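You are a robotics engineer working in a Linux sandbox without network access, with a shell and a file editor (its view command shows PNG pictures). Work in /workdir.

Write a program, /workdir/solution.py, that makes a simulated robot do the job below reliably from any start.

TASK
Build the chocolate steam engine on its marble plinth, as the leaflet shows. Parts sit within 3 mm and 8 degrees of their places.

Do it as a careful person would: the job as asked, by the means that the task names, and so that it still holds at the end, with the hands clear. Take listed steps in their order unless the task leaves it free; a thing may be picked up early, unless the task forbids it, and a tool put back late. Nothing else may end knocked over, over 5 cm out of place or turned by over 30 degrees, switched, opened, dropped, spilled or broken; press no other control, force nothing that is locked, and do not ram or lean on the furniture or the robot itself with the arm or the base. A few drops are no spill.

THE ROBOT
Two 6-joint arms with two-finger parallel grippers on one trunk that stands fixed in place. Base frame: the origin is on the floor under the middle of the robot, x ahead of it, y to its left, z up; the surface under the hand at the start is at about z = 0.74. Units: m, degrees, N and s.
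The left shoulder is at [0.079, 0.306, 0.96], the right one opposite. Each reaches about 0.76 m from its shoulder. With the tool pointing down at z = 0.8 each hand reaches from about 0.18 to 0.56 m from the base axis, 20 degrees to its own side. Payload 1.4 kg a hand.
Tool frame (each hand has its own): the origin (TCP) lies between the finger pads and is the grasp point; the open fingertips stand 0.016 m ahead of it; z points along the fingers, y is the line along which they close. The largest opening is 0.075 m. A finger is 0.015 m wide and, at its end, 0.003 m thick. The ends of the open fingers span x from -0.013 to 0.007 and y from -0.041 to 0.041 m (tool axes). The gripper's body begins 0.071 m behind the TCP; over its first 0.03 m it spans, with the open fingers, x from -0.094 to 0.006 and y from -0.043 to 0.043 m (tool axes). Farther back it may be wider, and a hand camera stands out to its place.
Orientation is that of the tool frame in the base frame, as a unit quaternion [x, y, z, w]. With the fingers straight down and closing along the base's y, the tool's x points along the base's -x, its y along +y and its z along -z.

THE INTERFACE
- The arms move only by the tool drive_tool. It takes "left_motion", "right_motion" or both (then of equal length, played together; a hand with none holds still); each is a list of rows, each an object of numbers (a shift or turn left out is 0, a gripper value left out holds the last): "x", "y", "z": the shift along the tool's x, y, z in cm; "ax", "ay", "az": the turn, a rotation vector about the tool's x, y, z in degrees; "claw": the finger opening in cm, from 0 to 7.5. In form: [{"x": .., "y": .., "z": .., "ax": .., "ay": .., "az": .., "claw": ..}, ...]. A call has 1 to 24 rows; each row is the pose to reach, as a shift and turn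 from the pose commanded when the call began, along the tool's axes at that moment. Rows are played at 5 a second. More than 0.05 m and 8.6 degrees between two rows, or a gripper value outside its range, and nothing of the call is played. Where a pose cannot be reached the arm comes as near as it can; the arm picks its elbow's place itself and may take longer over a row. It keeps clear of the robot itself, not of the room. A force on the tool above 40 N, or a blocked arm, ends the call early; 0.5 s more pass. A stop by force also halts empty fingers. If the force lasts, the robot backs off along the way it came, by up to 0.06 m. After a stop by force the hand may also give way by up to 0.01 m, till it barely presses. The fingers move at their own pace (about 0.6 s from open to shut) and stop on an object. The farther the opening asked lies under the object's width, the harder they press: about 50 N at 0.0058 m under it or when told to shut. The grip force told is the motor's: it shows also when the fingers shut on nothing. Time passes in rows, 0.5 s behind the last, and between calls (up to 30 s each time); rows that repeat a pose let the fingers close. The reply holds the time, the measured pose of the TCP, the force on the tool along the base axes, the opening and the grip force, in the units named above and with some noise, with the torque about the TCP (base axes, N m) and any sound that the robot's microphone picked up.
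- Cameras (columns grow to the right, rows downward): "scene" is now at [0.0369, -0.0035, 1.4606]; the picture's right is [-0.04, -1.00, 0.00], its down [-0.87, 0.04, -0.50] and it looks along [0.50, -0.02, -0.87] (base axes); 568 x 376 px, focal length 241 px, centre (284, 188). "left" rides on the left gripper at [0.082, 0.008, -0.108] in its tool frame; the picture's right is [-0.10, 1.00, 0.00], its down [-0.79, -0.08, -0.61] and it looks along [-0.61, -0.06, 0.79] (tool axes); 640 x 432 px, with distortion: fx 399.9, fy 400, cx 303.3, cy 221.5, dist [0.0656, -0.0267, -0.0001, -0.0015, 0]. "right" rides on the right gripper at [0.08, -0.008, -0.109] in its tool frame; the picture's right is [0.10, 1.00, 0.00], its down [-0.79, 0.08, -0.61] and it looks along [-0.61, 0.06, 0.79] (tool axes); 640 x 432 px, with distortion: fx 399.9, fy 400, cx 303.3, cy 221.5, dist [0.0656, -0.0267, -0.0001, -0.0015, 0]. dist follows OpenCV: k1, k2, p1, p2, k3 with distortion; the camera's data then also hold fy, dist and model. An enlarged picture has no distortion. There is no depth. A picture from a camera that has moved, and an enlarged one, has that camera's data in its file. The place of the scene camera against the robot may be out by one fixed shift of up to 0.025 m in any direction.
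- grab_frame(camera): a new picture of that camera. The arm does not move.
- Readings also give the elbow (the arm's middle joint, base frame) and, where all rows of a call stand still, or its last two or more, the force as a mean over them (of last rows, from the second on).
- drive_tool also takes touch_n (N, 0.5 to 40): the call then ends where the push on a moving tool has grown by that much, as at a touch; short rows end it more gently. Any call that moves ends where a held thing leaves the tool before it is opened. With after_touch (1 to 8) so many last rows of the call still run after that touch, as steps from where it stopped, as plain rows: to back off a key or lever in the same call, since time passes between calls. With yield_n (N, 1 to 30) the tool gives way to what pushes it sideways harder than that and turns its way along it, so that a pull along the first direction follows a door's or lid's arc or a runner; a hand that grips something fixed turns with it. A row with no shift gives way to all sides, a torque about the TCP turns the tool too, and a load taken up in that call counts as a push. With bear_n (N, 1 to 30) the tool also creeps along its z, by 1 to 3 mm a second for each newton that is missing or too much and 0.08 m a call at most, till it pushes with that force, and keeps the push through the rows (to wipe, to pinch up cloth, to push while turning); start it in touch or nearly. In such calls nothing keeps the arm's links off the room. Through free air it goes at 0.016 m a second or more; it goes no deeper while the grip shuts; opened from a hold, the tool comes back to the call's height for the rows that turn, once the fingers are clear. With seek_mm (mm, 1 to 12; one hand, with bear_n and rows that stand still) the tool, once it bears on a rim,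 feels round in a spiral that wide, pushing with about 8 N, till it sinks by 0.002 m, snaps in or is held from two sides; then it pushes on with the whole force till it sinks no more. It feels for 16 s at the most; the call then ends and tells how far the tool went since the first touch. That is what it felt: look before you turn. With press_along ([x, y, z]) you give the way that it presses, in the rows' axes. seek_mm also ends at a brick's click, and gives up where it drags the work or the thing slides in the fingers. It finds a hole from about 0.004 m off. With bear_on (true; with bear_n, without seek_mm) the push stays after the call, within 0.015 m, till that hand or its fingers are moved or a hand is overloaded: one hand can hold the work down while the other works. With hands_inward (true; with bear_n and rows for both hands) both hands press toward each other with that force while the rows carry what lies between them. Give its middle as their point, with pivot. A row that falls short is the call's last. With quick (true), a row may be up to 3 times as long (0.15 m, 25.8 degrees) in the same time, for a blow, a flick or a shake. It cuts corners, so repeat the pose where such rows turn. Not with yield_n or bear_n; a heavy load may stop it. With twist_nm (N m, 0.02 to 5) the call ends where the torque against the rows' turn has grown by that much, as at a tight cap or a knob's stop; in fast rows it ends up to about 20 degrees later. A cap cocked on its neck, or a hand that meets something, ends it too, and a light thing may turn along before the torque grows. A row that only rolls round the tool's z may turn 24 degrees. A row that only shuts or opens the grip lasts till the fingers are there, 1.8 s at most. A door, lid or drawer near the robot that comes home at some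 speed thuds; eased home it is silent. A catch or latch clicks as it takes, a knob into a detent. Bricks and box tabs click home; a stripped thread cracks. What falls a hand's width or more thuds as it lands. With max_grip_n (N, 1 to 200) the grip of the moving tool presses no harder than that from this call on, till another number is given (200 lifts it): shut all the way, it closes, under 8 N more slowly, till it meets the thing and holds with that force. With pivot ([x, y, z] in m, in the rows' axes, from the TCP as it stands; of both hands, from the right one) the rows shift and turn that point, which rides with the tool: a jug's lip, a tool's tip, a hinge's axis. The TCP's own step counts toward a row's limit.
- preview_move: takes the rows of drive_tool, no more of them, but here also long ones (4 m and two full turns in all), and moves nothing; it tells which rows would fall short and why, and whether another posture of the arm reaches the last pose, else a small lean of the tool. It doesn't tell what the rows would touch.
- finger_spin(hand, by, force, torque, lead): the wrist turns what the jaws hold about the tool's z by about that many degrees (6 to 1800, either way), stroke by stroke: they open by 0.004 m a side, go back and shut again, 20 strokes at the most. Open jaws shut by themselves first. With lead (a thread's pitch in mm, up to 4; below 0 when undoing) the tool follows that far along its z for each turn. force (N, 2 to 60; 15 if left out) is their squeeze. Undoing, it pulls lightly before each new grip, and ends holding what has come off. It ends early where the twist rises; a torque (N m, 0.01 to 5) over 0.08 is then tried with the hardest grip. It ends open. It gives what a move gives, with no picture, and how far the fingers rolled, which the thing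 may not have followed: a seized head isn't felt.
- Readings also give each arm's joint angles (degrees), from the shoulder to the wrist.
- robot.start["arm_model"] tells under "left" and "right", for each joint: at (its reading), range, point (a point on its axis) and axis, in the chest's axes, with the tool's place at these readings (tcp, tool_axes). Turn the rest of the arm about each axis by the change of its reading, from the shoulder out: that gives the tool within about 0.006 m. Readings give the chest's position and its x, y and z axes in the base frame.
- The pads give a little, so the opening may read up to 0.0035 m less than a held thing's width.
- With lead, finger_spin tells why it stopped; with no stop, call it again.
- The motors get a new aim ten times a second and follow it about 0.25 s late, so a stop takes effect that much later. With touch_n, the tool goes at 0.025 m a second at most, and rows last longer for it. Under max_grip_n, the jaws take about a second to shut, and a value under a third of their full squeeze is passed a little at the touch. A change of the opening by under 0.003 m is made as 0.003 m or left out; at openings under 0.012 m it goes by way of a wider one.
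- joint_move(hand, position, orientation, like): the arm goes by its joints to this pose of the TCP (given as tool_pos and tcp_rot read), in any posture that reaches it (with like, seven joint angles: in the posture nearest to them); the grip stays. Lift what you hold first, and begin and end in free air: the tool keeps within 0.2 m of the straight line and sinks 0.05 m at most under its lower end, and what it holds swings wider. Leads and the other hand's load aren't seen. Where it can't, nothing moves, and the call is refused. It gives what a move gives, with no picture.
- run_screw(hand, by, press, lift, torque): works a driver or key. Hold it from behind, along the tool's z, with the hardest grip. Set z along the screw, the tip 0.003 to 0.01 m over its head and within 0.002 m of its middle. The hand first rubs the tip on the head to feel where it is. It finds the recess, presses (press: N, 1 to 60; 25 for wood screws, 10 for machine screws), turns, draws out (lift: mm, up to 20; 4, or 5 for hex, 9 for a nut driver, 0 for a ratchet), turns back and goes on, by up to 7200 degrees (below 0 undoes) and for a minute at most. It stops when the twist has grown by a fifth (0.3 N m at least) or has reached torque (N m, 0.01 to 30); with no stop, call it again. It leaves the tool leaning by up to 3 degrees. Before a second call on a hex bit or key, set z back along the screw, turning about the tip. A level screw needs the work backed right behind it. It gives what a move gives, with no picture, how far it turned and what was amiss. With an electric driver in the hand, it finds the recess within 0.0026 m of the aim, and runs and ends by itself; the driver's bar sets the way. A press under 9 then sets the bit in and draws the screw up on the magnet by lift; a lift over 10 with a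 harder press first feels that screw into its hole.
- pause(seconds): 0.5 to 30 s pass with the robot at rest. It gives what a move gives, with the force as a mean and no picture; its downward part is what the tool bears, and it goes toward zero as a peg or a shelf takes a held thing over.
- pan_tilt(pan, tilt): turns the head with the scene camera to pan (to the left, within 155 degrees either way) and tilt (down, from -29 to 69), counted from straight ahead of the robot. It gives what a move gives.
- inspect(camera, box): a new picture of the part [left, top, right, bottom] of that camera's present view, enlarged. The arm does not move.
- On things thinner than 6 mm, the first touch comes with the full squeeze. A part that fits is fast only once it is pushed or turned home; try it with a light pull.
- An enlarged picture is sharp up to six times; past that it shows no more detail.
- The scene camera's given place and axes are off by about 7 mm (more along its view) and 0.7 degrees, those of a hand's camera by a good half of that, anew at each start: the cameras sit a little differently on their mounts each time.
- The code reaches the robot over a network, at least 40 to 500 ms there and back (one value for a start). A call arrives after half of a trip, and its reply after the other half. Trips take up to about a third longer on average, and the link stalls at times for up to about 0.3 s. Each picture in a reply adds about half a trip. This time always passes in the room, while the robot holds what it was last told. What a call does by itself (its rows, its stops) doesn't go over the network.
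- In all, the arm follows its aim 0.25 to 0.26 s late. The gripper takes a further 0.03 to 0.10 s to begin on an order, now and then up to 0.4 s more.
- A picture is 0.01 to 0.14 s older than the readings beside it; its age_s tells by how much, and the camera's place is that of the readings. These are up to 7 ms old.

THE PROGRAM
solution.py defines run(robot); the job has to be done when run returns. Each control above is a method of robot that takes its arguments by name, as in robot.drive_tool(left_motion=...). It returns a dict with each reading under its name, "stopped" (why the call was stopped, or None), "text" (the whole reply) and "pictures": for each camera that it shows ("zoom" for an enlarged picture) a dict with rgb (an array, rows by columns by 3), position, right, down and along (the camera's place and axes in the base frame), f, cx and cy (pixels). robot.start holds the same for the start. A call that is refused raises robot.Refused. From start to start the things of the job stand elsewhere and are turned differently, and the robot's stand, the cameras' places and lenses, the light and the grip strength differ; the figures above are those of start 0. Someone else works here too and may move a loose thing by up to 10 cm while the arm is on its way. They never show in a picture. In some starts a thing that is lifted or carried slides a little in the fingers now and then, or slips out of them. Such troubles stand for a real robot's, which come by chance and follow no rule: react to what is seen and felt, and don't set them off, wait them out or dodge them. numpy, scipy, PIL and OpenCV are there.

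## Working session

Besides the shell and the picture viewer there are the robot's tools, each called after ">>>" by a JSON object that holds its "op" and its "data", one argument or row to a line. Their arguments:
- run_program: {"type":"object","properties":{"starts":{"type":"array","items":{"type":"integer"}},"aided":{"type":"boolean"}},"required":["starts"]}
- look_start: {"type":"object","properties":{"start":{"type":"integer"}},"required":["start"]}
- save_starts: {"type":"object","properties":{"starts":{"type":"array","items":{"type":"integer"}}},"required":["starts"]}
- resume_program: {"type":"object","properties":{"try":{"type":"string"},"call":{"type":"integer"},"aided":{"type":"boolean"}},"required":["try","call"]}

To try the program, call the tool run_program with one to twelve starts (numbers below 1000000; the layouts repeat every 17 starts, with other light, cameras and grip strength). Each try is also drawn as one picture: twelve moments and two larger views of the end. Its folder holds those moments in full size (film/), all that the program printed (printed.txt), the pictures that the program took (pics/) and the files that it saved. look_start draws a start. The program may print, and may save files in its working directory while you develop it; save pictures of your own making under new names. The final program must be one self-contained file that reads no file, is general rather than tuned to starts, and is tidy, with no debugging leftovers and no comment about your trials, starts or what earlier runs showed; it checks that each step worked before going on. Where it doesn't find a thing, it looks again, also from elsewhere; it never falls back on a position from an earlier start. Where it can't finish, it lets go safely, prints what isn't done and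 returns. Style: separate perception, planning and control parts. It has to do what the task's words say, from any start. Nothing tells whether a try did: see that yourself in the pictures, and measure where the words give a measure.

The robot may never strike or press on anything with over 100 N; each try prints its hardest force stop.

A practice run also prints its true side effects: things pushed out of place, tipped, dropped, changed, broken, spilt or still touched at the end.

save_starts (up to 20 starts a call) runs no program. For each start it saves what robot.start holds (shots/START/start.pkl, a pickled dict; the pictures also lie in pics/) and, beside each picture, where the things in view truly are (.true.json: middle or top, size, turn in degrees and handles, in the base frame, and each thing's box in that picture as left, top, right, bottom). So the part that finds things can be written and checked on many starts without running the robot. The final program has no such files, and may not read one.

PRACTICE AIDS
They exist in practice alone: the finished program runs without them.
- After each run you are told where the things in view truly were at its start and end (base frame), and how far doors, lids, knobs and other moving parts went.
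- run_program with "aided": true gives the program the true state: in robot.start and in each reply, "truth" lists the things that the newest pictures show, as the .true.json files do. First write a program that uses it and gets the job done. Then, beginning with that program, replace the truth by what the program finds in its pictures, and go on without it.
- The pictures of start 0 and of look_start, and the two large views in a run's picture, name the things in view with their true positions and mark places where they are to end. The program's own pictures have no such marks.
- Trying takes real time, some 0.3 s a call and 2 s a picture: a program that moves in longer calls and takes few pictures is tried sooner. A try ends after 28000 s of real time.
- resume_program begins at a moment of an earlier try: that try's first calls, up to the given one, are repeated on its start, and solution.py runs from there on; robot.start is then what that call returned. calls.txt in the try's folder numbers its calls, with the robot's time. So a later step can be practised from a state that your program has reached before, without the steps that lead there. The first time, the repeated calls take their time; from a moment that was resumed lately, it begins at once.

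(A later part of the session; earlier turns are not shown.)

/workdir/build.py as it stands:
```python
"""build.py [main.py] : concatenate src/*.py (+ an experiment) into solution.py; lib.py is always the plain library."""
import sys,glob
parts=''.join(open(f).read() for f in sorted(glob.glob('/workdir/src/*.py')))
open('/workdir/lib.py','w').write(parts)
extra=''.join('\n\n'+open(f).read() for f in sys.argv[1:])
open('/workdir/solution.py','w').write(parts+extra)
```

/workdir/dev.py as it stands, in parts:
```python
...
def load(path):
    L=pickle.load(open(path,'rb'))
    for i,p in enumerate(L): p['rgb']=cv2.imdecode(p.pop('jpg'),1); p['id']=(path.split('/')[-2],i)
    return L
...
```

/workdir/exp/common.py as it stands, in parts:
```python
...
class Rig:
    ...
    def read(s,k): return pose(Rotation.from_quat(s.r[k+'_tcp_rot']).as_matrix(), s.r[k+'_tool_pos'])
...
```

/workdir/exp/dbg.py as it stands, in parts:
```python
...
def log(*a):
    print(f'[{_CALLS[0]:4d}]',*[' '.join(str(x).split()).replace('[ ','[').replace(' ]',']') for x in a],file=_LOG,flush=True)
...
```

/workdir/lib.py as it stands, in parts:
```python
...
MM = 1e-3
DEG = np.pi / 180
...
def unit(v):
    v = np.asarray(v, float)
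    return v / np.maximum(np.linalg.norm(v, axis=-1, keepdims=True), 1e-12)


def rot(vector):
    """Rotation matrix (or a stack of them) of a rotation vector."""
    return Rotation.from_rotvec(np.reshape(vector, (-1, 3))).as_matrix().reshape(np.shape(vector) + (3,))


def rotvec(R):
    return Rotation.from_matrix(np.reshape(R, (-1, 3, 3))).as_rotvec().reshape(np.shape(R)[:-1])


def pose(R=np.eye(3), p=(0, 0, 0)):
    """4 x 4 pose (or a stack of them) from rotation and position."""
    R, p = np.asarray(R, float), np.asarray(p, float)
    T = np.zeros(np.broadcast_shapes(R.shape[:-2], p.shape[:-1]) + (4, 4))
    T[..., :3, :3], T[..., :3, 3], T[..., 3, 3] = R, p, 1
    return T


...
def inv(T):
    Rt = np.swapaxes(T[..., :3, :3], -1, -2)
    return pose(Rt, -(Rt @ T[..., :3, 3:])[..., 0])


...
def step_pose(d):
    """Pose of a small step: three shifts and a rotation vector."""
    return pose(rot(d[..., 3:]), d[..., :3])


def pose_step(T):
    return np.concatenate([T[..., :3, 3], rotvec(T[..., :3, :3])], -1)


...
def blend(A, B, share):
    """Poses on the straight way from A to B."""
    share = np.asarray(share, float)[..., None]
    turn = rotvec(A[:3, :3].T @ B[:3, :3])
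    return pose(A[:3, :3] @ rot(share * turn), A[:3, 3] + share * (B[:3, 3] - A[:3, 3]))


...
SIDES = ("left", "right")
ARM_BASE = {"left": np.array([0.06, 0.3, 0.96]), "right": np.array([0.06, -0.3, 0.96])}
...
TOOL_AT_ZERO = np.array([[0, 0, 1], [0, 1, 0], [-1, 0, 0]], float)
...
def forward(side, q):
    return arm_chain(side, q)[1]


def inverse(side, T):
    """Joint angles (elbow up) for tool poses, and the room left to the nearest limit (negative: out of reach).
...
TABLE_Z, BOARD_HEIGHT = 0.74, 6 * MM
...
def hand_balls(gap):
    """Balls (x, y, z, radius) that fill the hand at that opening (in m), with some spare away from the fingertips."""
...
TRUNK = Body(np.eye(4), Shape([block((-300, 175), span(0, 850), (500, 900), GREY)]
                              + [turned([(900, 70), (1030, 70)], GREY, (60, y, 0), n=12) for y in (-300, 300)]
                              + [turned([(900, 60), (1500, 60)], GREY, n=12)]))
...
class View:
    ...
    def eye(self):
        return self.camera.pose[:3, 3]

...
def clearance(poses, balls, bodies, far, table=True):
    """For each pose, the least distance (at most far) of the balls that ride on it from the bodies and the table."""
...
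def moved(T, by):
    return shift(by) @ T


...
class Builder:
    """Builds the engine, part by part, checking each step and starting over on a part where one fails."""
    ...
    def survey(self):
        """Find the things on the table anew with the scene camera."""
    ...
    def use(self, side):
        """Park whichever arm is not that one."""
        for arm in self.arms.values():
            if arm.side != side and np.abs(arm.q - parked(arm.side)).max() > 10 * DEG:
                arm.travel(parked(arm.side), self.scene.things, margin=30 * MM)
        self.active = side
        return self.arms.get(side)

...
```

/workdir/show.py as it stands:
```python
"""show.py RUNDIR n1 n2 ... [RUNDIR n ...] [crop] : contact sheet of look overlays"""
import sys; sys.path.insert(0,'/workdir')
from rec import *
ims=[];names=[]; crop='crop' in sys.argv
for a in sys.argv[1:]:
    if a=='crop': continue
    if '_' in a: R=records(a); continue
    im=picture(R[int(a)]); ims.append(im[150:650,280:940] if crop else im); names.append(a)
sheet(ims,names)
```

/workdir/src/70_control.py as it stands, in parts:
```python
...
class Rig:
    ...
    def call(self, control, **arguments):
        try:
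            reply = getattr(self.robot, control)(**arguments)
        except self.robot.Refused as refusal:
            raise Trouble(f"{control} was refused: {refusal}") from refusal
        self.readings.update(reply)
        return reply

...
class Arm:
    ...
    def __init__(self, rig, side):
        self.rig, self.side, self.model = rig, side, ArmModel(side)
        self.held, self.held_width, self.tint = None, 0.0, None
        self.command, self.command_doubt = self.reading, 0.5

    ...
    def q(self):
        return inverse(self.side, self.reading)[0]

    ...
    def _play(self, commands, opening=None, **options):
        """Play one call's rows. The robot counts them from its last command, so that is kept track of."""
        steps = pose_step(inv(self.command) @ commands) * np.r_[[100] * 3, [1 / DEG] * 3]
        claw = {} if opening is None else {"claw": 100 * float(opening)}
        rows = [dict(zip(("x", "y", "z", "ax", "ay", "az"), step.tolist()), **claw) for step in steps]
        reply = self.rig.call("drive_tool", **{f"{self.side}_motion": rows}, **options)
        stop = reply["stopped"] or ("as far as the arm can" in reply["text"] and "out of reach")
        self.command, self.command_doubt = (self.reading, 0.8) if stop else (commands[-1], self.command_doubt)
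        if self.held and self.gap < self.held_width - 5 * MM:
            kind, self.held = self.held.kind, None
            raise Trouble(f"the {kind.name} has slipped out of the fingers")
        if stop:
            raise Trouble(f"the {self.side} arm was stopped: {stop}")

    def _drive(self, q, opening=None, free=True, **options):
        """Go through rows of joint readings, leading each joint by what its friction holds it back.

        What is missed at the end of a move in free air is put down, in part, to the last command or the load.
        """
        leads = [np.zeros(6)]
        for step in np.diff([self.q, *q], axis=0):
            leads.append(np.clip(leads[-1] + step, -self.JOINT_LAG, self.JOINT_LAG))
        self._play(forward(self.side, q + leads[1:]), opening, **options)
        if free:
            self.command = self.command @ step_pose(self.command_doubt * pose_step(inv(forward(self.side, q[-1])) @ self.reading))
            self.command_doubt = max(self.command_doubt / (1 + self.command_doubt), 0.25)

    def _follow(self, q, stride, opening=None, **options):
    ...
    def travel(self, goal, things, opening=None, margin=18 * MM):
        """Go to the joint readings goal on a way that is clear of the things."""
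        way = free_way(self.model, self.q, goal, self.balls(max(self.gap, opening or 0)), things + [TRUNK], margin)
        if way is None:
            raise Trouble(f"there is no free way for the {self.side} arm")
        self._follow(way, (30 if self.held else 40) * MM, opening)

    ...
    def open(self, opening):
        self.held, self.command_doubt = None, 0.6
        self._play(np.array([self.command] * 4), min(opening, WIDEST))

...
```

View /workdir/runs/014_start14/film.png

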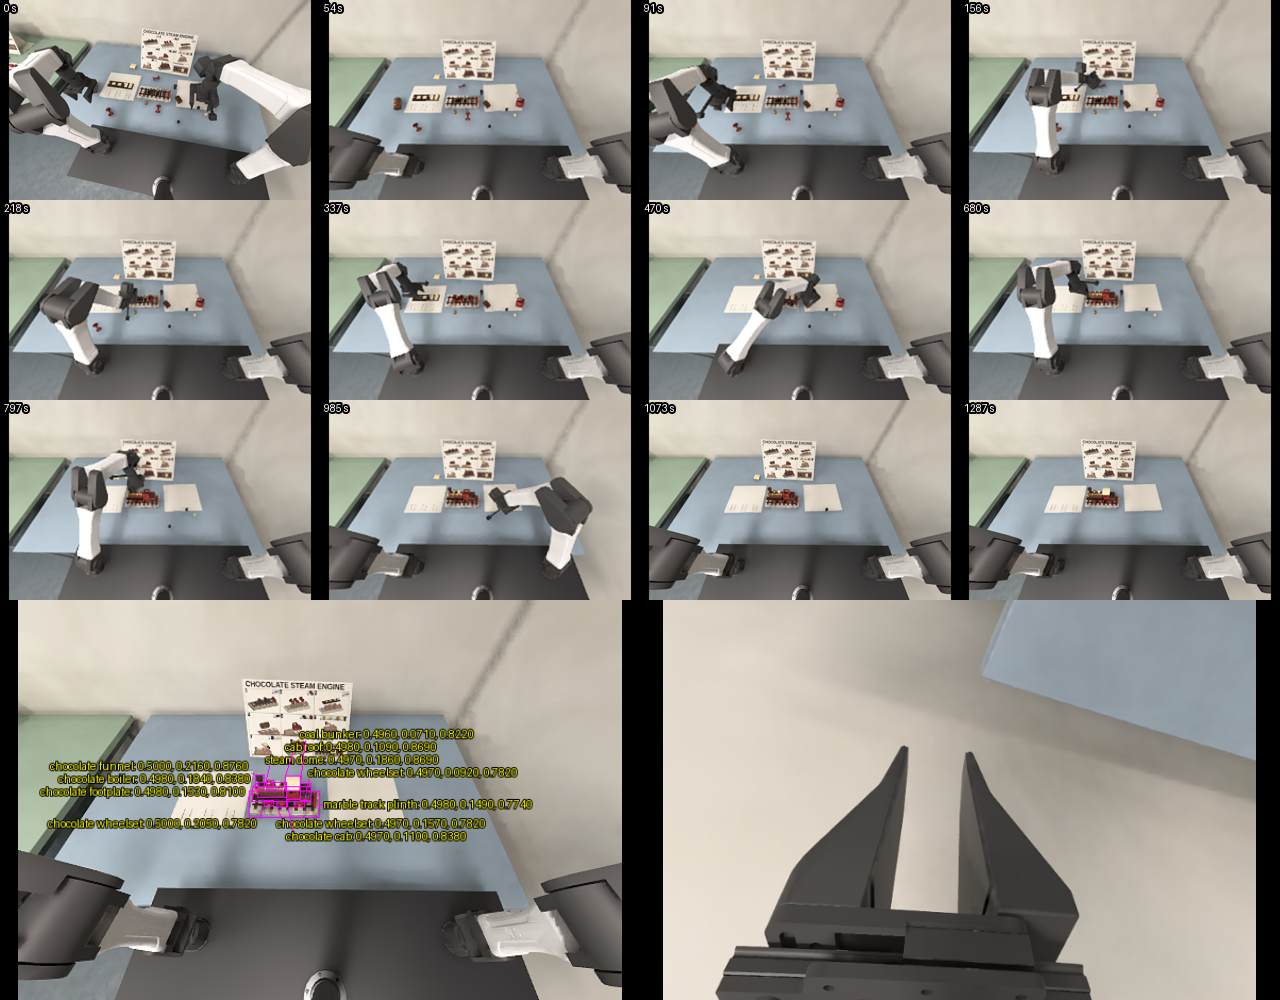

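```bash
cd /workdir && awk '{n=substr($0,2,4)+0} n>=90 && n<=142' runs/014_start14/log.txt | cut -c1-140; echo; awk '{n=substr($0,2,4)+0} n>=218 && n<=250' runs/014_start1/log.txt | cut -c1-140
```

```text
[  90] look15 d=1.1mm 0.3deg sup 0.84  
[  90] SEATED True wheelset [0.2 1.1 1.7] 0.4
[  90] PLAN wheelset (656,153,758) 15^ yaw31 -> l cost 5.7 w33 seat0 (477,195,792) 45v yaw179 from (638,178,768) 47v yaw106 1s
[  91] travel l q=[-5 48 86 8 -28 48] miss [0.1 -0.3 -3.2] 0.3
[  94] look16 d=4.2mm 0.6deg sup 0.97  
[  94] identified wheelset [-1. -1.4 -1.2] 1.8
[  95] line miss [-0.3 0.5 -1.3] 0.3 F=[-1. -0. 1.]
[  98] look17 d=1.0mm 0.3deg sup 0.91  
[  99] line miss [-0.7 0.2 -1.7] 0.3 F=[-2. -0. 1.]
[ 102] settle False n=3 to [-0.6 -0.2 -1.4] 0.2
[ 105] look18 d=1.1mm 0.1deg sup 0.91 plin:0.48/93 
[ 106] settle True n=1 to [0. -0.1 -0.3] 0.2
[ 108] CLOSE gap 32.8 F 12.6 moved [-0.7 0.7 0.7]
[ 109] line miss [0.5 1.2 0.6] 0.1 F=[1. -1. -1.]
[ 112] look19 d=0.2mm 0.1deg sup 0.87 plin:0.55/97 held 0.98/307 [0.5 -0. 0.4 -0.7 -0.3 -0.5]
[ 112] PLAN wheelset in hand -> l cost 2.1 w34 seat0 (477,195,793) 45v yaw178 0s
[ 113] travel l q=[-15 17 129 -8 9 -12] miss [0.8 -0.7 1.4] 0.3
[ 116] look20 d=1.3mm 0.3deg sup 0.89  held 1.00/313 [0.1 0.1 0. 0.4 0.2 -0.3]
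[ 117] line miss [1. -0.7 1.3] 0.1 F=[0. 0. 0.]
[ 120] settle False n=3 to [0.2 1.3 0.] 0.3
[ 123] look21 d=0.5mm 0.2deg sup 0.85  held 0.99/326 [0. 0.1 -0.1 0.5 0.1 -0.4]
[ 124] settle True n=1 to [0.2 -0.2 0.1] 0.1
[ 127] look22 d=0.2mm 0.1deg sup 0.87  held 0.99/326 [0. 0.2 -0.1 0.6 0. -0.6]
[ 128] line miss [-10.6 0.2 -16.6] 3.3 F=[-4. 2. 6.]
[ 129] RUB went [0.1 -0.1 0.2] F=[-5. 1. 4.]
[ 130] RUB went [-0.6 1.1 -1.] F=[-3. 1. 6.]
[ 131] RUB went [-0.2 0.1 -0.5] F=[-5. 1. 7.]
[ 135] look23 d=5.1mm 0.1deg sup 0.73 plin:0.53/255 held 1.00/324 [-1.2 0.3 -0.5 1.8 4.7 1.]
[ 135] LOWERED False [1. 5.4 14.7] 2.7
[ 136] line miss [-0.1 -0.4 0.2] 0.5 F=[1. 0. -1.]
[ 137] line miss [-0.8 0.7 -0.7] 0.4 F=[1. -0. 1.]
[ 140] settle False n=3 to [-0.5 0.7 -0.9] 0.3

[ 219] look42 d=0.1mm 0.0deg sup 0.69  
[ 221] CLOSE gap 41.6 F 21.2 moved [0.5 0.3 1.1]
[ 222] line miss [4.6 1.3 9.5] 1.7 F=[-1. -0. -2.]
[ 225] look43 d=0.2mm 0.0deg sup 0.00 NO FIT held 0.78/330 [-0.6 -1.7 -0.5 -7.1 0.2 1.2]
[ 225] PLAN boiler in hand -> l cost 5.6 w42 table (289,-319,773) 53v yaw138 2s
[ 227] travel l q=[-66 69 50 7 -12 -18] miss [-1.5 -2.5 10.8] 1.5
[ 230] look44 d=3.5mm 0.3deg sup 0.89  held 0.81/339 [-0. 0. -0.1 -0.1 -0.2 0.1]
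[ 231] line miss [-4.3 -1.3 2.6] 0.8 F=[-0. -1. -0.]
[ 234] settle False n=3 to [-0.8 -1.4 2.7] 0.3
[ 237] look45 d=0.8mm 0.1deg sup 0.88  held 0.78/339 [-0. 0. -0. 0.5 -0.3 0.2]
[ 240] settle False n=3 to [-0.7 0.5 -1.9] 0.2
[ 243] look46 d=0.4mm 0.1deg sup 0.84  held 0.79/335 [0.1 0. 0.1 0.1 0.3 -0.]
[ 244] line miss [-1.5 1.1 -3.] 0.5 F=[-0. 0. 0.]
[ 245] RUB went [1. -3.2 -0.1] F=[-1. 2. -0.]
[ 249] look47 d=0.5mm 0.1deg sup 0.88  held 0.81/294 [-0.3 -0.2 0.1 0.4 1.8 0.7]
[ 249] LOWERED False [3.3 -5.2 3.1] 1.3
[ 250] line miss [-0.6 -1.5 4.1] 0.3 F=[1. -3. -2.]
```

```bash
cd /workdir && python3 show.py 014_start14 22 23 014_start1 43 47
```

```text
(no output)
```

View /workdir/tmp/a.png

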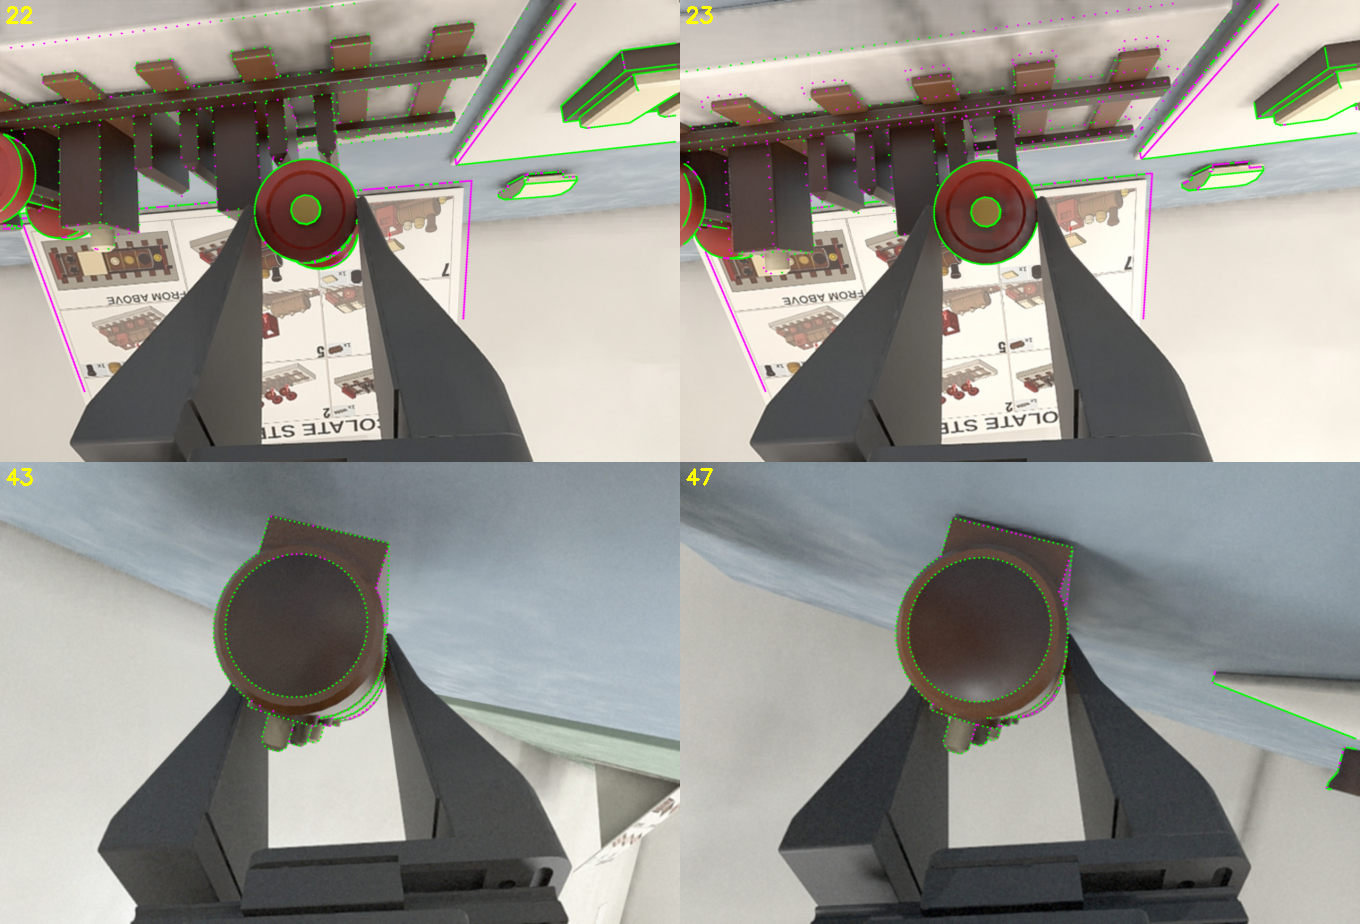

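```bash
cd /workdir && cat > exp/e7.py <<'EOF'
import pickle
def run(robot):
    b=Builder(robot); rng=np.random.default_rng(1); L=[]
    b.survey(); T=b.scene.things
    for side,arm in b.arms.items():
        b.use(side); s=1 if side=='left' else -1
        for rr,tilt,roll in [(.3,0,0),(.42,40,30),(.36,25,-80)]:
            best=None
            for yaw in np.arange(-40,60,4)*DEG*s:
                R=rot(yaw*Z)@rot((np.pi/2-tilt*DEG)*Y)@rot(roll*DEG*X)@TOOL_AT_ZERO
                P=pose(R,ARM_BASE[side]*(1,1,0)+rr*rot(yaw*Z)@X+(TABLE_Z+.016)*Z)
                c=clearance(P[None],hand_balls(.01),T+[TRUNK],.06,False)[0]
                if best is None or c>best[0]: best=c,P
            P=best[1]
            if best[0]<.03: continue
            arm.travel(inverse(side,moved(P,.06*Z))[0],T,0.008)
            q0=arm.q
            for dz in np.r_[np.arange(30,-25,-6),rng.uniform(-30,-8,14),40]:
                r=unit((P[:3,3]-ARM_BASE[side])*(1,1,0))
                C=moved(P,dz*MM*Z+min(dz,0)*MM*.6*r+(rng.normal(size=3)*3*MM if dz<-7 else 0))@pose(rot(rng.normal(size=3)*(dz<-7)*.7*DEG))
                arm._play(blend(arm.command,C,[.3,.6,1,1]));r=b.rig.call('pause',seconds=1.)
                L.append((side,rr,dz,arm.command,arm.reading,np.r_[r[side+'_mean force'],r[side+'_wrist_torque']]))
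    pickle.dump(L,open('log.pkl','wb'))
EOF
python3 - <<'EOF'
def sub(f,a,b,n=1):
    s=open(f).read(); assert s.count(a)>=1,(f,a); open(f,'w').write(s.replace(a,b,n))
F='/workdir/src/70_control.py'
sub(F,"self.command, self.command_doubt = self.reading, 0.5","self.command, self.bias, self.bias_doubt = self.reading, np.zeros(6), 0.5")
sub(F,"self.command, self.command_doubt = (self.reading, 0.8) if stop else (commands[-1], self.command_doubt)","self.command, self.bias_doubt = (self.reading, 0.8) if stop else (commands[-1], self.bias_doubt)")
sub(F,'''        self._play(forward(self.side, q + leads[1:]), opening, **options)
        if free:
            self.command = self.command @ step_pose(self.command_doubt * pose_step(inv(forward(self.side, q[-1])) @ self.reading))
            self.command_doubt = max(self.command_doubt / (1 + self.command_doubt), 0.25)
''','''        led = forward(self.side, q + leads[1:])
        self._play(pose(rot(self.bias[3:]) @ led[:, :3, :3], led[:, :3, 3] + self.bias[:3]), opening, **options)
        if free:
            wanted, got = forward(self.side, q[-1]), self.reading
            self.bias += self.bias_doubt * np.r_[wanted[:3, 3] - got[:3, 3], rotvec(wanted[:3, :3] @ got[:3, :3].T)]
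            self.bias_doubt = max(self.bias_doubt / (1 + self.bias_doubt), 0.25)
''')
s=open(F).read().replace('command_doubt','bias_doubt'); open(F,'w').write(s)
EOF
python3 build.py exp/e7.py; for s in 1 2 14; do grep -A1 CLOSE runs/014_start$s/log.txt | grep -v '^--' | paste - - | awk '{print $5,$14,$15,$16,$17,$18,$19,$20}' | head -7 | tr '\n' ';'; echo; done
```

```text
50.5 line miss [-0.1 -0.1 0.6] 0.1 F=[1.;50.5 line miss [0.1 0. -0.8] 0.2 F=[-1.;50.3 line miss [-0.3 -0.2 -0.4] 0.2 F=[0.;53.0 line miss [1.1 -0. 3.7] 0.5 F=[1.;41.6 line miss [4.6 1.3 9.5] 1.7 F=[-1.;40.5 line miss [-1.2 1. -1.5] 0.3 F=[-1.;52.6 line miss [0. -0. 1.7] 0.3 F=[1.;
50.4 line miss [-0.2 0.4 0.3] 0.3 F=[-1.;50.7 line miss [0.9 -0. 2.7] 0.4 F=[-1.;50.4 line miss [-0.6 0.2 0.4] 0.1 F=[0.;53.1 line miss [7.9 1.9 16.4] 2.6 F=[1.;41.1 line miss [1.1 -0.3 0.3] 0.3 F=[-0.;2.1 TROUBLE the fingers have not closed squarely;34.5 line miss [2.9 0.9 6.6] 0.8 F=[1.;
50.2 line miss [-0.9 1.5 -2.1] 0.0 F=[-0.;32.8 line miss [0.5 1.2 0.6] 0.1 F=[1.;50.6 line miss [-1. -0.2 0.1] 0.3 F=[0.;52.8 line miss [1.1 -1.4 4.7] 0.3 F=[2.;40.7 line miss [1.3 1.3 5.1] 0.7 F=[1.;52.6 line miss [-1.2 -0.2 0.4] 0.2 F=[1.;47.7 line miss [0.4 -0.5 1.] 0.1 F=[1.;
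```

>>> {"op": "run_program", "data": {
  "starts": [2,14]
}}

```text
start 2: the program ran to its end; ended at 568 s after 319 calls; force stops 0; side effects: none; picture: runs/015_start2/film.png
truly, at the start (base frame, m): marble track plinth middle [0.478, 0.095, 0.774], turned 92.0 degrees; chocolate wheelset middle [0.498, 0.376, 0.763], turned 31.0 degrees; chocolate wheelset middle [0.596, 0.446, 0.763], turned -179.0 degrees; chocolate wheelset middle [0.345, 0.466, 0.757], turned 163.0 degrees; chocolate footplate middle [0.76, 0.412, 0.754], turned -171.0 degrees; chocolate boiler middle [0.387, 0.284, 0.768], turned 93.0 degrees; chocolate funnel middle [0.531, -0.181, 0.764], turned -173.0 degrees; steam dome middle [0.535, -0.42, 0.751], turned -57.0 degrees; sand dome middle [0.493, -0.07, 0.754], turned 54.0 degrees; chocolate lamp middle [0.515, -0.328, 0.756], turned -120.0 degrees; chocolate cab middle [0.46, -0.153, 0.771], turned 115.0 degrees; cab roof middle [0.638, 0.517, 0.755], turned -94.0 degrees; coal bunker middle [0.753, -0.148, 0.756], turned -117.0 degrees; coal truffle middle [0.769, -0.295, 0.752], turned 161.0 degrees; coal truffle middle [0.646, -0.349, 0.749], turned 176.0 degrees; parts board middle [0.603, 0.398, 0.745], turned -90.0 degrees
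truly, at the end (base frame, m): marble track plinth middle [0.478, 0.095, 0.774], turned 92.0 degrees; chocolate wheelset middle [0.498, 0.376, 0.763], turned 31.0 degrees; chocolate wheelset middle [0.596, 0.446, 0.763], turned -179.0 degrees; chocolate wheelset middle [0.345, 0.466, 0.757], turned 163.0 degrees; chocolate footplate middle [0.76, 0.412, 0.754], turned -171.0 degrees; chocolate boiler middle [0.387, 0.284, 0.768], turned 93.0 degrees; chocolate funnel middle [0.531, -0.181, 0.764], turned -173.0 degrees; steam dome middle [0.535, -0.42, 0.751], turned -57.0 degrees; sand dome middle [0.493, -0.07, 0.754], turned 54.0 degrees; chocolate lamp middle [0.515, -0.328, 0.756], turned -120.0 degrees; chocolate cab middle [0.46, -0.153, 0.771], turned 115.0 degrees; cab roof middle [0.638, 0.517, 0.755], turned -94.0 degrees; coal bunker middle [0.753, -0.148, 0.756], turned -117.0 degrees; coal truffle middle [0.646, -0.349, 0.749], turned 176.0 degrees; parts board middle [0.608, -0.194, 0.743], turned -89.0 degrees

start 14: the program ran to its end; ended at 530 s after 318 calls; force stops 0; side effects: none; picture: runs/015_start14/film.png
truly, at the start (base frame, m): marble track plinth middle [0.49, 0.15, 0.774], turned -90.0 degrees; chocolate wheelset middle [0.289, 0.426, 0.757], turned 137.0 degrees; chocolate wheelset middle [0.64, 0.168, 0.757], turned -150.0 degrees; chocolate wheelset middle [0.37, 0.101, 0.757], turned -87.0 degrees; chocolate footplate middle [0.527, 0.435, 0.755], turned -89.0 degrees; chocolate boiler middle [0.464, 0.623, 0.768], turned -159.0 degrees; chocolate funnel middle [0.574, 0.007, 0.758], turned 88.0 degrees; steam dome middle [0.403, 0.196, 0.751], turned 133.0 degrees; sand dome middle [0.387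, -0.225, 0.748], turned -16.0 degrees; chocolate cab middle [0.471, -0.269, 0.774], turned -11.0 degrees; cab roof middle [0.75, 0.398, 0.749], turned 84.0 degrees; coal bunker middle [0.466, -0.031, 0.758], turned 126.0 degrees; coal truffle middle [0.302, -0.047, 0.752], turned 100.0 degrees; coal truffle middle [0.426, -0.173, 0.758], turned 98.0 degrees; parts board middle [0.545, -0.147, 0.743], turned -88.0 degrees; parts board middle [0.528, 0.431, 0.745], turned -89.0 degrees
truly, at the end (base frame, m): marble track plinth middle [0.49, 0.15, 0.774], turned -90.0 degrees; chocolate wheelset middle [0.289, 0.426, 0.757], turned 137.0 degrees; chocolate wheelset middle [0.64, 0.168, 0.757], turned -150.0 degrees; chocolate wheelset middle [0.37, 0.101, 0.757], turned -87.0 degrees; chocolate footplate middle [0.527, 0.435, 0.755], turned -89.0 degrees; chocolate boiler middle [0.464, 0.623, 0.768], turned -159.0 degrees; chocolate funnel middle [0.574, 0.007, 0.758], turned 88.0 degrees; steam dome middle [0.403, 0.196, 0.751], turned 133.0 degrees; sand dome middle [0.387, -0.225, 0.748], turned -16.0 degrees; chocolate lamp middle [0.573, -0.269, 0.756], turned -119.0 degrees; chocolate cab middle [0.471, -0.269, 0.774], turned -11.0 degrees; cab roof middle [0.75, 0.398, 0.749], turned 84.0 degrees; coal bunker middle [0.466, -0.031, 0.758], turned 126.0 degrees; coal truffle middle [0.302, -0.047, 0.752], turned 100.0 degrees; coal truffle middle [0.426, -0.173, 0.758], turned 98.0 degrees; parts board middle [0.545, -0.147, 0.743], turned -88.0 degrees
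```

```bash
cd /workdir && cat > tmp/t.py <<'EOF'
import sys; sys.path.insert(0,'/workdir')
from lib import *
import pickle
np.set_printoptions(precision=2,suppress=True,linewidth=200)
def jac(side,q):
    T=forward(side,q); P=forward(side,q+1e-5*np.eye(6))
    return np.hstack([(P[:,:3,3]-T[:3,3]),rotvec(P[:,:3,:3]@T[:3,:3].T)]).T/1e-5
for st in (2,14):
    L=pickle.load(open(f'runs/015_start{st}/log.pkl','rb'))
    for side in SIDES:
        R=[l for l in L if l[0]==side]
        qc=np.array([inverse(side,l[3])[0] for l in R]); q=np.array([inverse(side,l[4])[0] for l in R])
        tau=np.array([jac(side,a).T@l[5] for a,l in zip(q,R)]); e=q-qc
        print(st,side,len(R),'K',np.array([(tau[:,j]@tau[:,j])/(tau[:,j]@e[:,j]) for j in range(6)]),'corr',np.array([np.corrcoef(tau[:,j],e[:,j])[0,1] for j in range(6)]))
R=[l for l in L if l[0]=='left' and l[1]==.42]
for l in R[3:16]: print(round(l[2]),(l[4]-l[3])[:3,3]*1e3,l[5][:3],(inverse('left',l[4])[0]-inverse('left',l[3])[0])/DEG)
EOF
python3 -c "exec(open('tmp/t.py').read())"
```

```text
2 left 75 K [86.49 76.85 80.23 15.89 11.79 14.79] corr [0.97 0.98 0.97 0.67 0.88 0.65]
2 right 75 K [72.95 78.74 75.27 14.04 14.1  13.3 ] corr [0.98 0.99 0.96 0.83 0.89 0.69]
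14 left 75 K [77.67 76.36 79.68 16.   13.78 11.9 ] corr [0.95 0.98 0.95 0.7  0.85 0.69]
14 right 75 K [75.24 78.99 79.96 14.38 12.31 13.86] corr [0.95 0.98 0.95 0.85 0.87 0.59]
12 [0.92 0.64 1.5 ] [-0.1  -0.35  0.47] [-0.03 -0.17 -0.14  0.15 -0.07  0.22]
6 [0.32 0.64 0.6 ] [ 0.02 -0.14  0.5 ] [ 0.05 -0.04 -0.01 -0.1  -0.12  0.27]
0 [0.12 0.74 2.  ] [-0.08 -0.26  0.6 ] [ 0.08 -0.34 -0.    0.19 -0.14  0.3 ]
-6 [0.84 1.27 2.7 ] [-0.21 -0.19  1.12] [ 0.08 -0.39  0.   -0.   -0.19  0.28]
-12 [3.03 5.22 5.61] [0.11 0.96 0.6 ] [ 0.12 -0.44 -0.43 -0.31  0.1   0.12]
-18 [ 1.52  2.67 13.62] [-4.25 -6.18  9.9 ] [-0.17 -2.43  0.42  0.76  0.67  0.01]
-24 [ 9.61  9.02 18.64] [-2.05 -5.11  9.7 ] [-0.6  -2.29 -0.24 -0.74  1.1   0.15]
-19 [ 1.36  1.95 21.79] [ -9.66 -16.74  23.93] [-0.74 -4.14  1.59  0.34  2.04 -0.35]
-25 [ 6.57  6.26 23.61] [ -6.6  -11.62  18.51] [-0.71 -3.84  0.77 -0.02  1.4   0.42]
-27 [ 6.81 10.06 22.15] [-4.42 -6.4  13.7 ] [-0.13 -3.21  0.12 -0.19  0.8   0.73]
-19 [ 5.68  3.45 16.11] [-4.45 -8.5  13.21] [-0.9  -2.53  0.35  0.1   1.67 -0.41]
-13 [5.74 3.57 9.25] [-2.17 -5.1   7.36] [-0.52 -1.11 -0.02 -0.61  0.68 -0.17]
-24 [ 4.25  7.42 18.92] [-3.93 -5.86 12.09] [-0.13 -2.98  0.08  0.64  0.82  0.56]
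```

```bash
cd /workdir && ls && wc -l src/*.py exp/*.py *.py && cat src/70_control.py
```

```text
brief.sh
build.py
colfit.py
dev.py
dimfit.py
dims.json
dry.sh
exp
finger.json
grid.py
lib.py
models0.py
mont.py
old
pics
rec.py
runs
shots
show.py
sim.py
solution.py
src
start0
tmp
    86 src/10_geometry.py
    59 src/20_kinematics.py
   158 src/30_solids.py
   261 src/40_catalogue.py
   178 src/50_pictures.py
   159 src/52_fitting.py
   133 src/54_finding.py
   196 src/56_scene.py
   296 src/60_grasping.py
    71 src/62_paths.py
   200 src/70_control.py
   248 src/80_task.py
    70 exp/common.py
    88 exp/dbg.py
    19 exp/e1.py
    19 exp/e2.py
    32 exp/e3.py
    19 exp/e4.py
     7 exp/e5.py
    28 exp/e6.py
    23 exp/e7.py
     1 exp/few.py
     6 build.py
    17 colfit.py
    31 dev.py
    61 dimfit.py
    13 grid.py
  2045 lib.py
    90 models0.py
    12 mont.py
    39 rec.py
     9 show.py
    36 sim.py
  2070 solution.py
  6780 total


# ======================================================================================
# Control: the head and the arms
# ======================================================================================

class Trouble(Exception):
    """A step has not worked out; the job goes on from a fresh look."""


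class Rig:
    """The robot, with its latest readings."""

    def __init__(self, robot):
        self.robot, self.readings = robot, dict(robot.start)

    def call(self, control, **arguments):
        try:
            reply = getattr(self.robot, control)(**arguments)
        except self.robot.Refused as refusal:
            raise Trouble(f"{control} was refused: {refusal}") from refusal
        self.readings.update(reply)
        return reply

    def picture(self, camera, box):
        return self.call("inspect", camera=camera, box=[float(edge) for edge in box])["pictures"]["zoom"]

    def frame_size(self, camera):
        return np.array(self.robot.start["pictures"][camera]["rgb"].shape[1::-1])

    def enlarged(self, camera, pixel, zoom):
        """A picture of the part of the camera's view round that pixel."""
        size = self.frame_size(camera)
        corner = np.clip(pixel - size / zoom / 2, 0, size - size / zoom)
        return self.picture(camera, [*corner, *(corner + size / zoom)])


class Head:
    """Takes in the whole table with the scene camera."""
    ZOOM, TILT = 3, 56

    def __init__(self, rig):
        self.rig, self.camera = rig, None

    def view(self):
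        if self.camera is None:
            self.rig.call("pan_tilt", pan=0, tilt=self.TILT)
        self.rig.call("pause", seconds=0.5)
        whole = self.rig.call("grab_frame", camera="scene")["pictures"]["scene"]
        if self.camera is None:
            self.camera = Body(camera_pose(whole["position"], whole["right"], whole["along"]), None,
                               spread_of(15 * MM, 0.7 * DEG))
        corners = apply(inv(self.camera.pose), [(x, y, TABLE_Z) for x in (0.2, 0.95) for y in (-0.66, 0.76)])
        pixels = corners[:, :2] / corners[:, 2:] * whole["f"] + (whole["cx"], whole["cy"])
        size = self.rig.frame_size("scene")
        low, high, tile = np.maximum(pixels.min(0), 0), np.minimum(pixels.max(0), size), size / self.ZOOM
        centres = [np.linspace(a + t / 2, b - t / 2, int(np.ceil((b - a) / t))) for a, b, t in zip(low, high, tile)]
        tiles = [self.rig.enlarged("scene", np.array(centre), self.ZOOM) for centre in itertools.product(*centres)]
        rgb, f, centre = stitch(whole, tiles, self.ZOOM)
        return View(rgb, f, centre, self.camera, table_tint(rgb))


class Arm:
    """Moves one arm to true poses, and takes pictures with its camera. held is a part given in the tool frame."""
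    ZOOM = 2
    JOINT_LAG = np.array([0.13, 0.35, 0.18, 0.15, 0.19, 0.18]) * DEG

    def __init__(self, rig, side):
        self.rig, self.side, self.model = rig, side, ArmModel(side)
        self.held, self.held_width, self.tint = None, 0.0, None
        self.command, self.bias, self.bias_doubt = self.reading, np.zeros(6), 0.5

    def _read(self, name):
        return self.rig.readings[f"{self.side}_{name}"]

    @property
    def reading(self):
        return pose(Rotation.from_quat(self._read("tcp_rot")).as_matrix(), self._read("tool_pos"))

    @property
    def q(self):
        return inverse(self.side, self.reading)[0]

    @property
    def tool(self):
        return self.model.tool(self.q)

    @property
    def gap(self):
        return self._read("finger_gap")

    def _play(self, commands, opening=None, **options):
        """Play one call's rows. The robot counts them from its last command, so that is kept track of."""
        steps = pose_step(inv(self.command) @ commands) * np.r_[[100] * 3, [1 / DEG] * 3]
        claw = {} if opening is None else {"claw": 100 * float(opening)}
        rows = [dict(zip(("x", "y", "z", "ax", "ay", "az"), step.tolist()), **claw) for step in steps]
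        reply = self.rig.call("drive_tool", **{f"{self.side}_motion": rows}, **options)
        stop = reply["stopped"] or ("as far as the arm can" in reply["text"] and "out of reach")
        self.command, self.bias_doubt = (self.reading, 0.8) if stop else (commands[-1], self.bias_doubt)
        if self.held and self.gap < self.held_width - 5 * MM:
            kind, self.held = self.held.kind, None
            raise Trouble(f"the {kind.name} has slipped out of the fingers")
        if stop:
            raise Trouble(f"the {self.side} arm was stopped: {stop}")

    def _drive(self, q, opening=None, free=True, **options):
        """Go through rows of joint readings, leading each joint by what its friction holds it back.

        What is missed at the end of a move in free air is put down, in part, to the last command or the load.
        """
        leads = [np.zeros(6)]
        for step in np.diff([self.q, *q], axis=0):
            leads.append(np.clip(leads[-1] + step, -self.JOINT_LAG, self.JOINT_LAG))
        led = forward(self.side, q + leads[1:])
        self._play(pose(rot(self.bias[3:]) @ led[:, :3, :3], led[:, :3, 3] + self.bias[:3]), opening, **options)
        if free:
            wanted, got = forward(self.side, q[-1]), self.reading
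            self.bias += self.bias_doubt * np.r_[wanted[:3, 3] - got[:3, 3], rotvec(wanted[:3, :3] @ got[:3, :3].T)]
            self.bias_doubt = max(self.bias_doubt / (1 + self.bias_doubt), 0.25)

    def _follow(self, q, stride, opening=None, **options):
        """Go through these joint readings by at most stride a row, easing in and out."""
        poses = forward(self.side, q)
        distance, angle = pose_gap(poses[:-1], poses[1:])
        progress = np.r_[0, np.cumsum(np.maximum(distance / stride, angle / (7 * DEG)) + 1e-9)]
        rows = int(np.ceil(progress[-1])) + 2
        weights = np.minimum(np.minimum(np.arange(rows) + 1, rows - np.arange(rows)), 2)
        marks = progress[-1] * np.cumsum(weights) / weights.sum()
        along = np.stack([np.interp(marks, progress, joint) for joint in q.T], 1)
        for part in np.array_split(along, -(-rows // 23)):
            self._drive(np.vstack([part, part[-1]]), opening, **options)

    def balls(self, opening):
        balls = hand_balls(opening)
        if self.held:
            carried = part_balls(self.held.shape)
            balls = np.vstack([balls, np.column_stack([apply(self.held.pose, carried[:, :3]), carried[:, 3]])])
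        return balls

    def travel(self, goal, things, opening=None, margin=18 * MM):
        """Go to the joint readings goal on a way that is clear of the things."""
        way = free_way(self.model, self.q, goal, self.balls(max(self.gap, opening or 0)), things + [TRUNK], margin)
        if way is None:
            raise Trouble(f"there is no free way for the {self.side} arm")
        self._follow(way, (30 if self.held else 40) * MM, opening)

    def line(self, goal, stride=10 * MM, **options):
        """Go straight to a true pose."""
        self._follow(self.model.joints(blend(self.tool, goal, np.linspace(0, 1, 9)))[0], stride, **options)

    def miss(self, goal, point=(0, 0, 0)):
        """How far a point given in the tool frame is from where the goal has it, and the turn that is left."""
        return apply(goal, point) - apply(self.tool, point), pose_gap(self.tool, goal)[1]

    def settle(self, goal, across, up, point=(0, 0, 0), turn=0.8 * DEG, tries=4):
        """Make up for the joints' friction and sag, till the tool is that near to a true pose; tells whether it is."""
        for attempt in range(tries + 1):
            offset, angle = self.miss(goal, point)
            if np.linalg.norm(offset[:2]) < across and abs(offset[2]) < up and angle < turn:
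                return True
            if attempt < tries:
                self._drive(self.model.joints(blend(self.tool, goal, [0.5, 1, 1, 1]))[0])
        return False

    def rub(self, centre, radius):
        """Circle round a true pose that lies beyond what the held part touches, so that the part finds its way in."""
        turn = np.linspace(0, 4 * np.pi, 20)
        circle = np.column_stack([np.cos(turn), np.sin(turn), 0 * turn]) * radius * np.abs(np.sin(turn / 4))[:, None] ** 0.5
        self._drive(self.model.joints(moved(centre, np.vstack([circle, circle[-1]])))[0], free=False)

    def relax(self):
        """Stop pressing on whatever the hand touches."""
        self._drive(np.array([self.q] * 2), free=False)

    def open(self, opening):
        self.held, self.bias_doubt = None, 0.6
        self._play(np.array([self.command] * 4), min(opening, WIDEST))

    def close(self, force):
        self._play(np.array([self.command] * 2), 0, max_grip_n=force)
        self.rig.call("pause", seconds=0.5)
        self.bias_doubt = 0.7

    def view(self, focus=None, bare=False):
        """What the hand camera sees, in finer detail round the focus; bare leaves the hand itself in the picture."""
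        self.rig.call("pause", seconds=0.5)
        whole = self.rig.picture(self.side, [0, 0, *self.rig.frame_size(self.side)])
        camera = self.model.camera(self.q)
        local = apply(inv(camera.pose), self.tool[:3, 3] if focus is None else focus)
        pixel = local[:2] / max(local[2], 0.05) * whole["f"] + (whole["cx"], whole["cy"])
        rgb, f, centre = stitch(whole, [self.rig.enlarged(self.side, pixel, self.ZOOM)], self.ZOOM)
        if bare:
            tints = [table_tint(rgb)] + [self.tint] * (self.tint is not None)
            self.tint = max(tints, key=lambda tint: tint[1] - tint[0])
            return View(rgb, f, centre, Body(self.model.mount), self.tint)
        to_camera = inv(self.model.mount)
        riders = [Body(to_camera, shape) for shape in finger_shapes(self.gap)]
        if self.held:
            riders.append(Body(to_camera @ self.held.pose, self.held.shape))
        return View(rgb, f, centre, camera, self.tint, riders)
```

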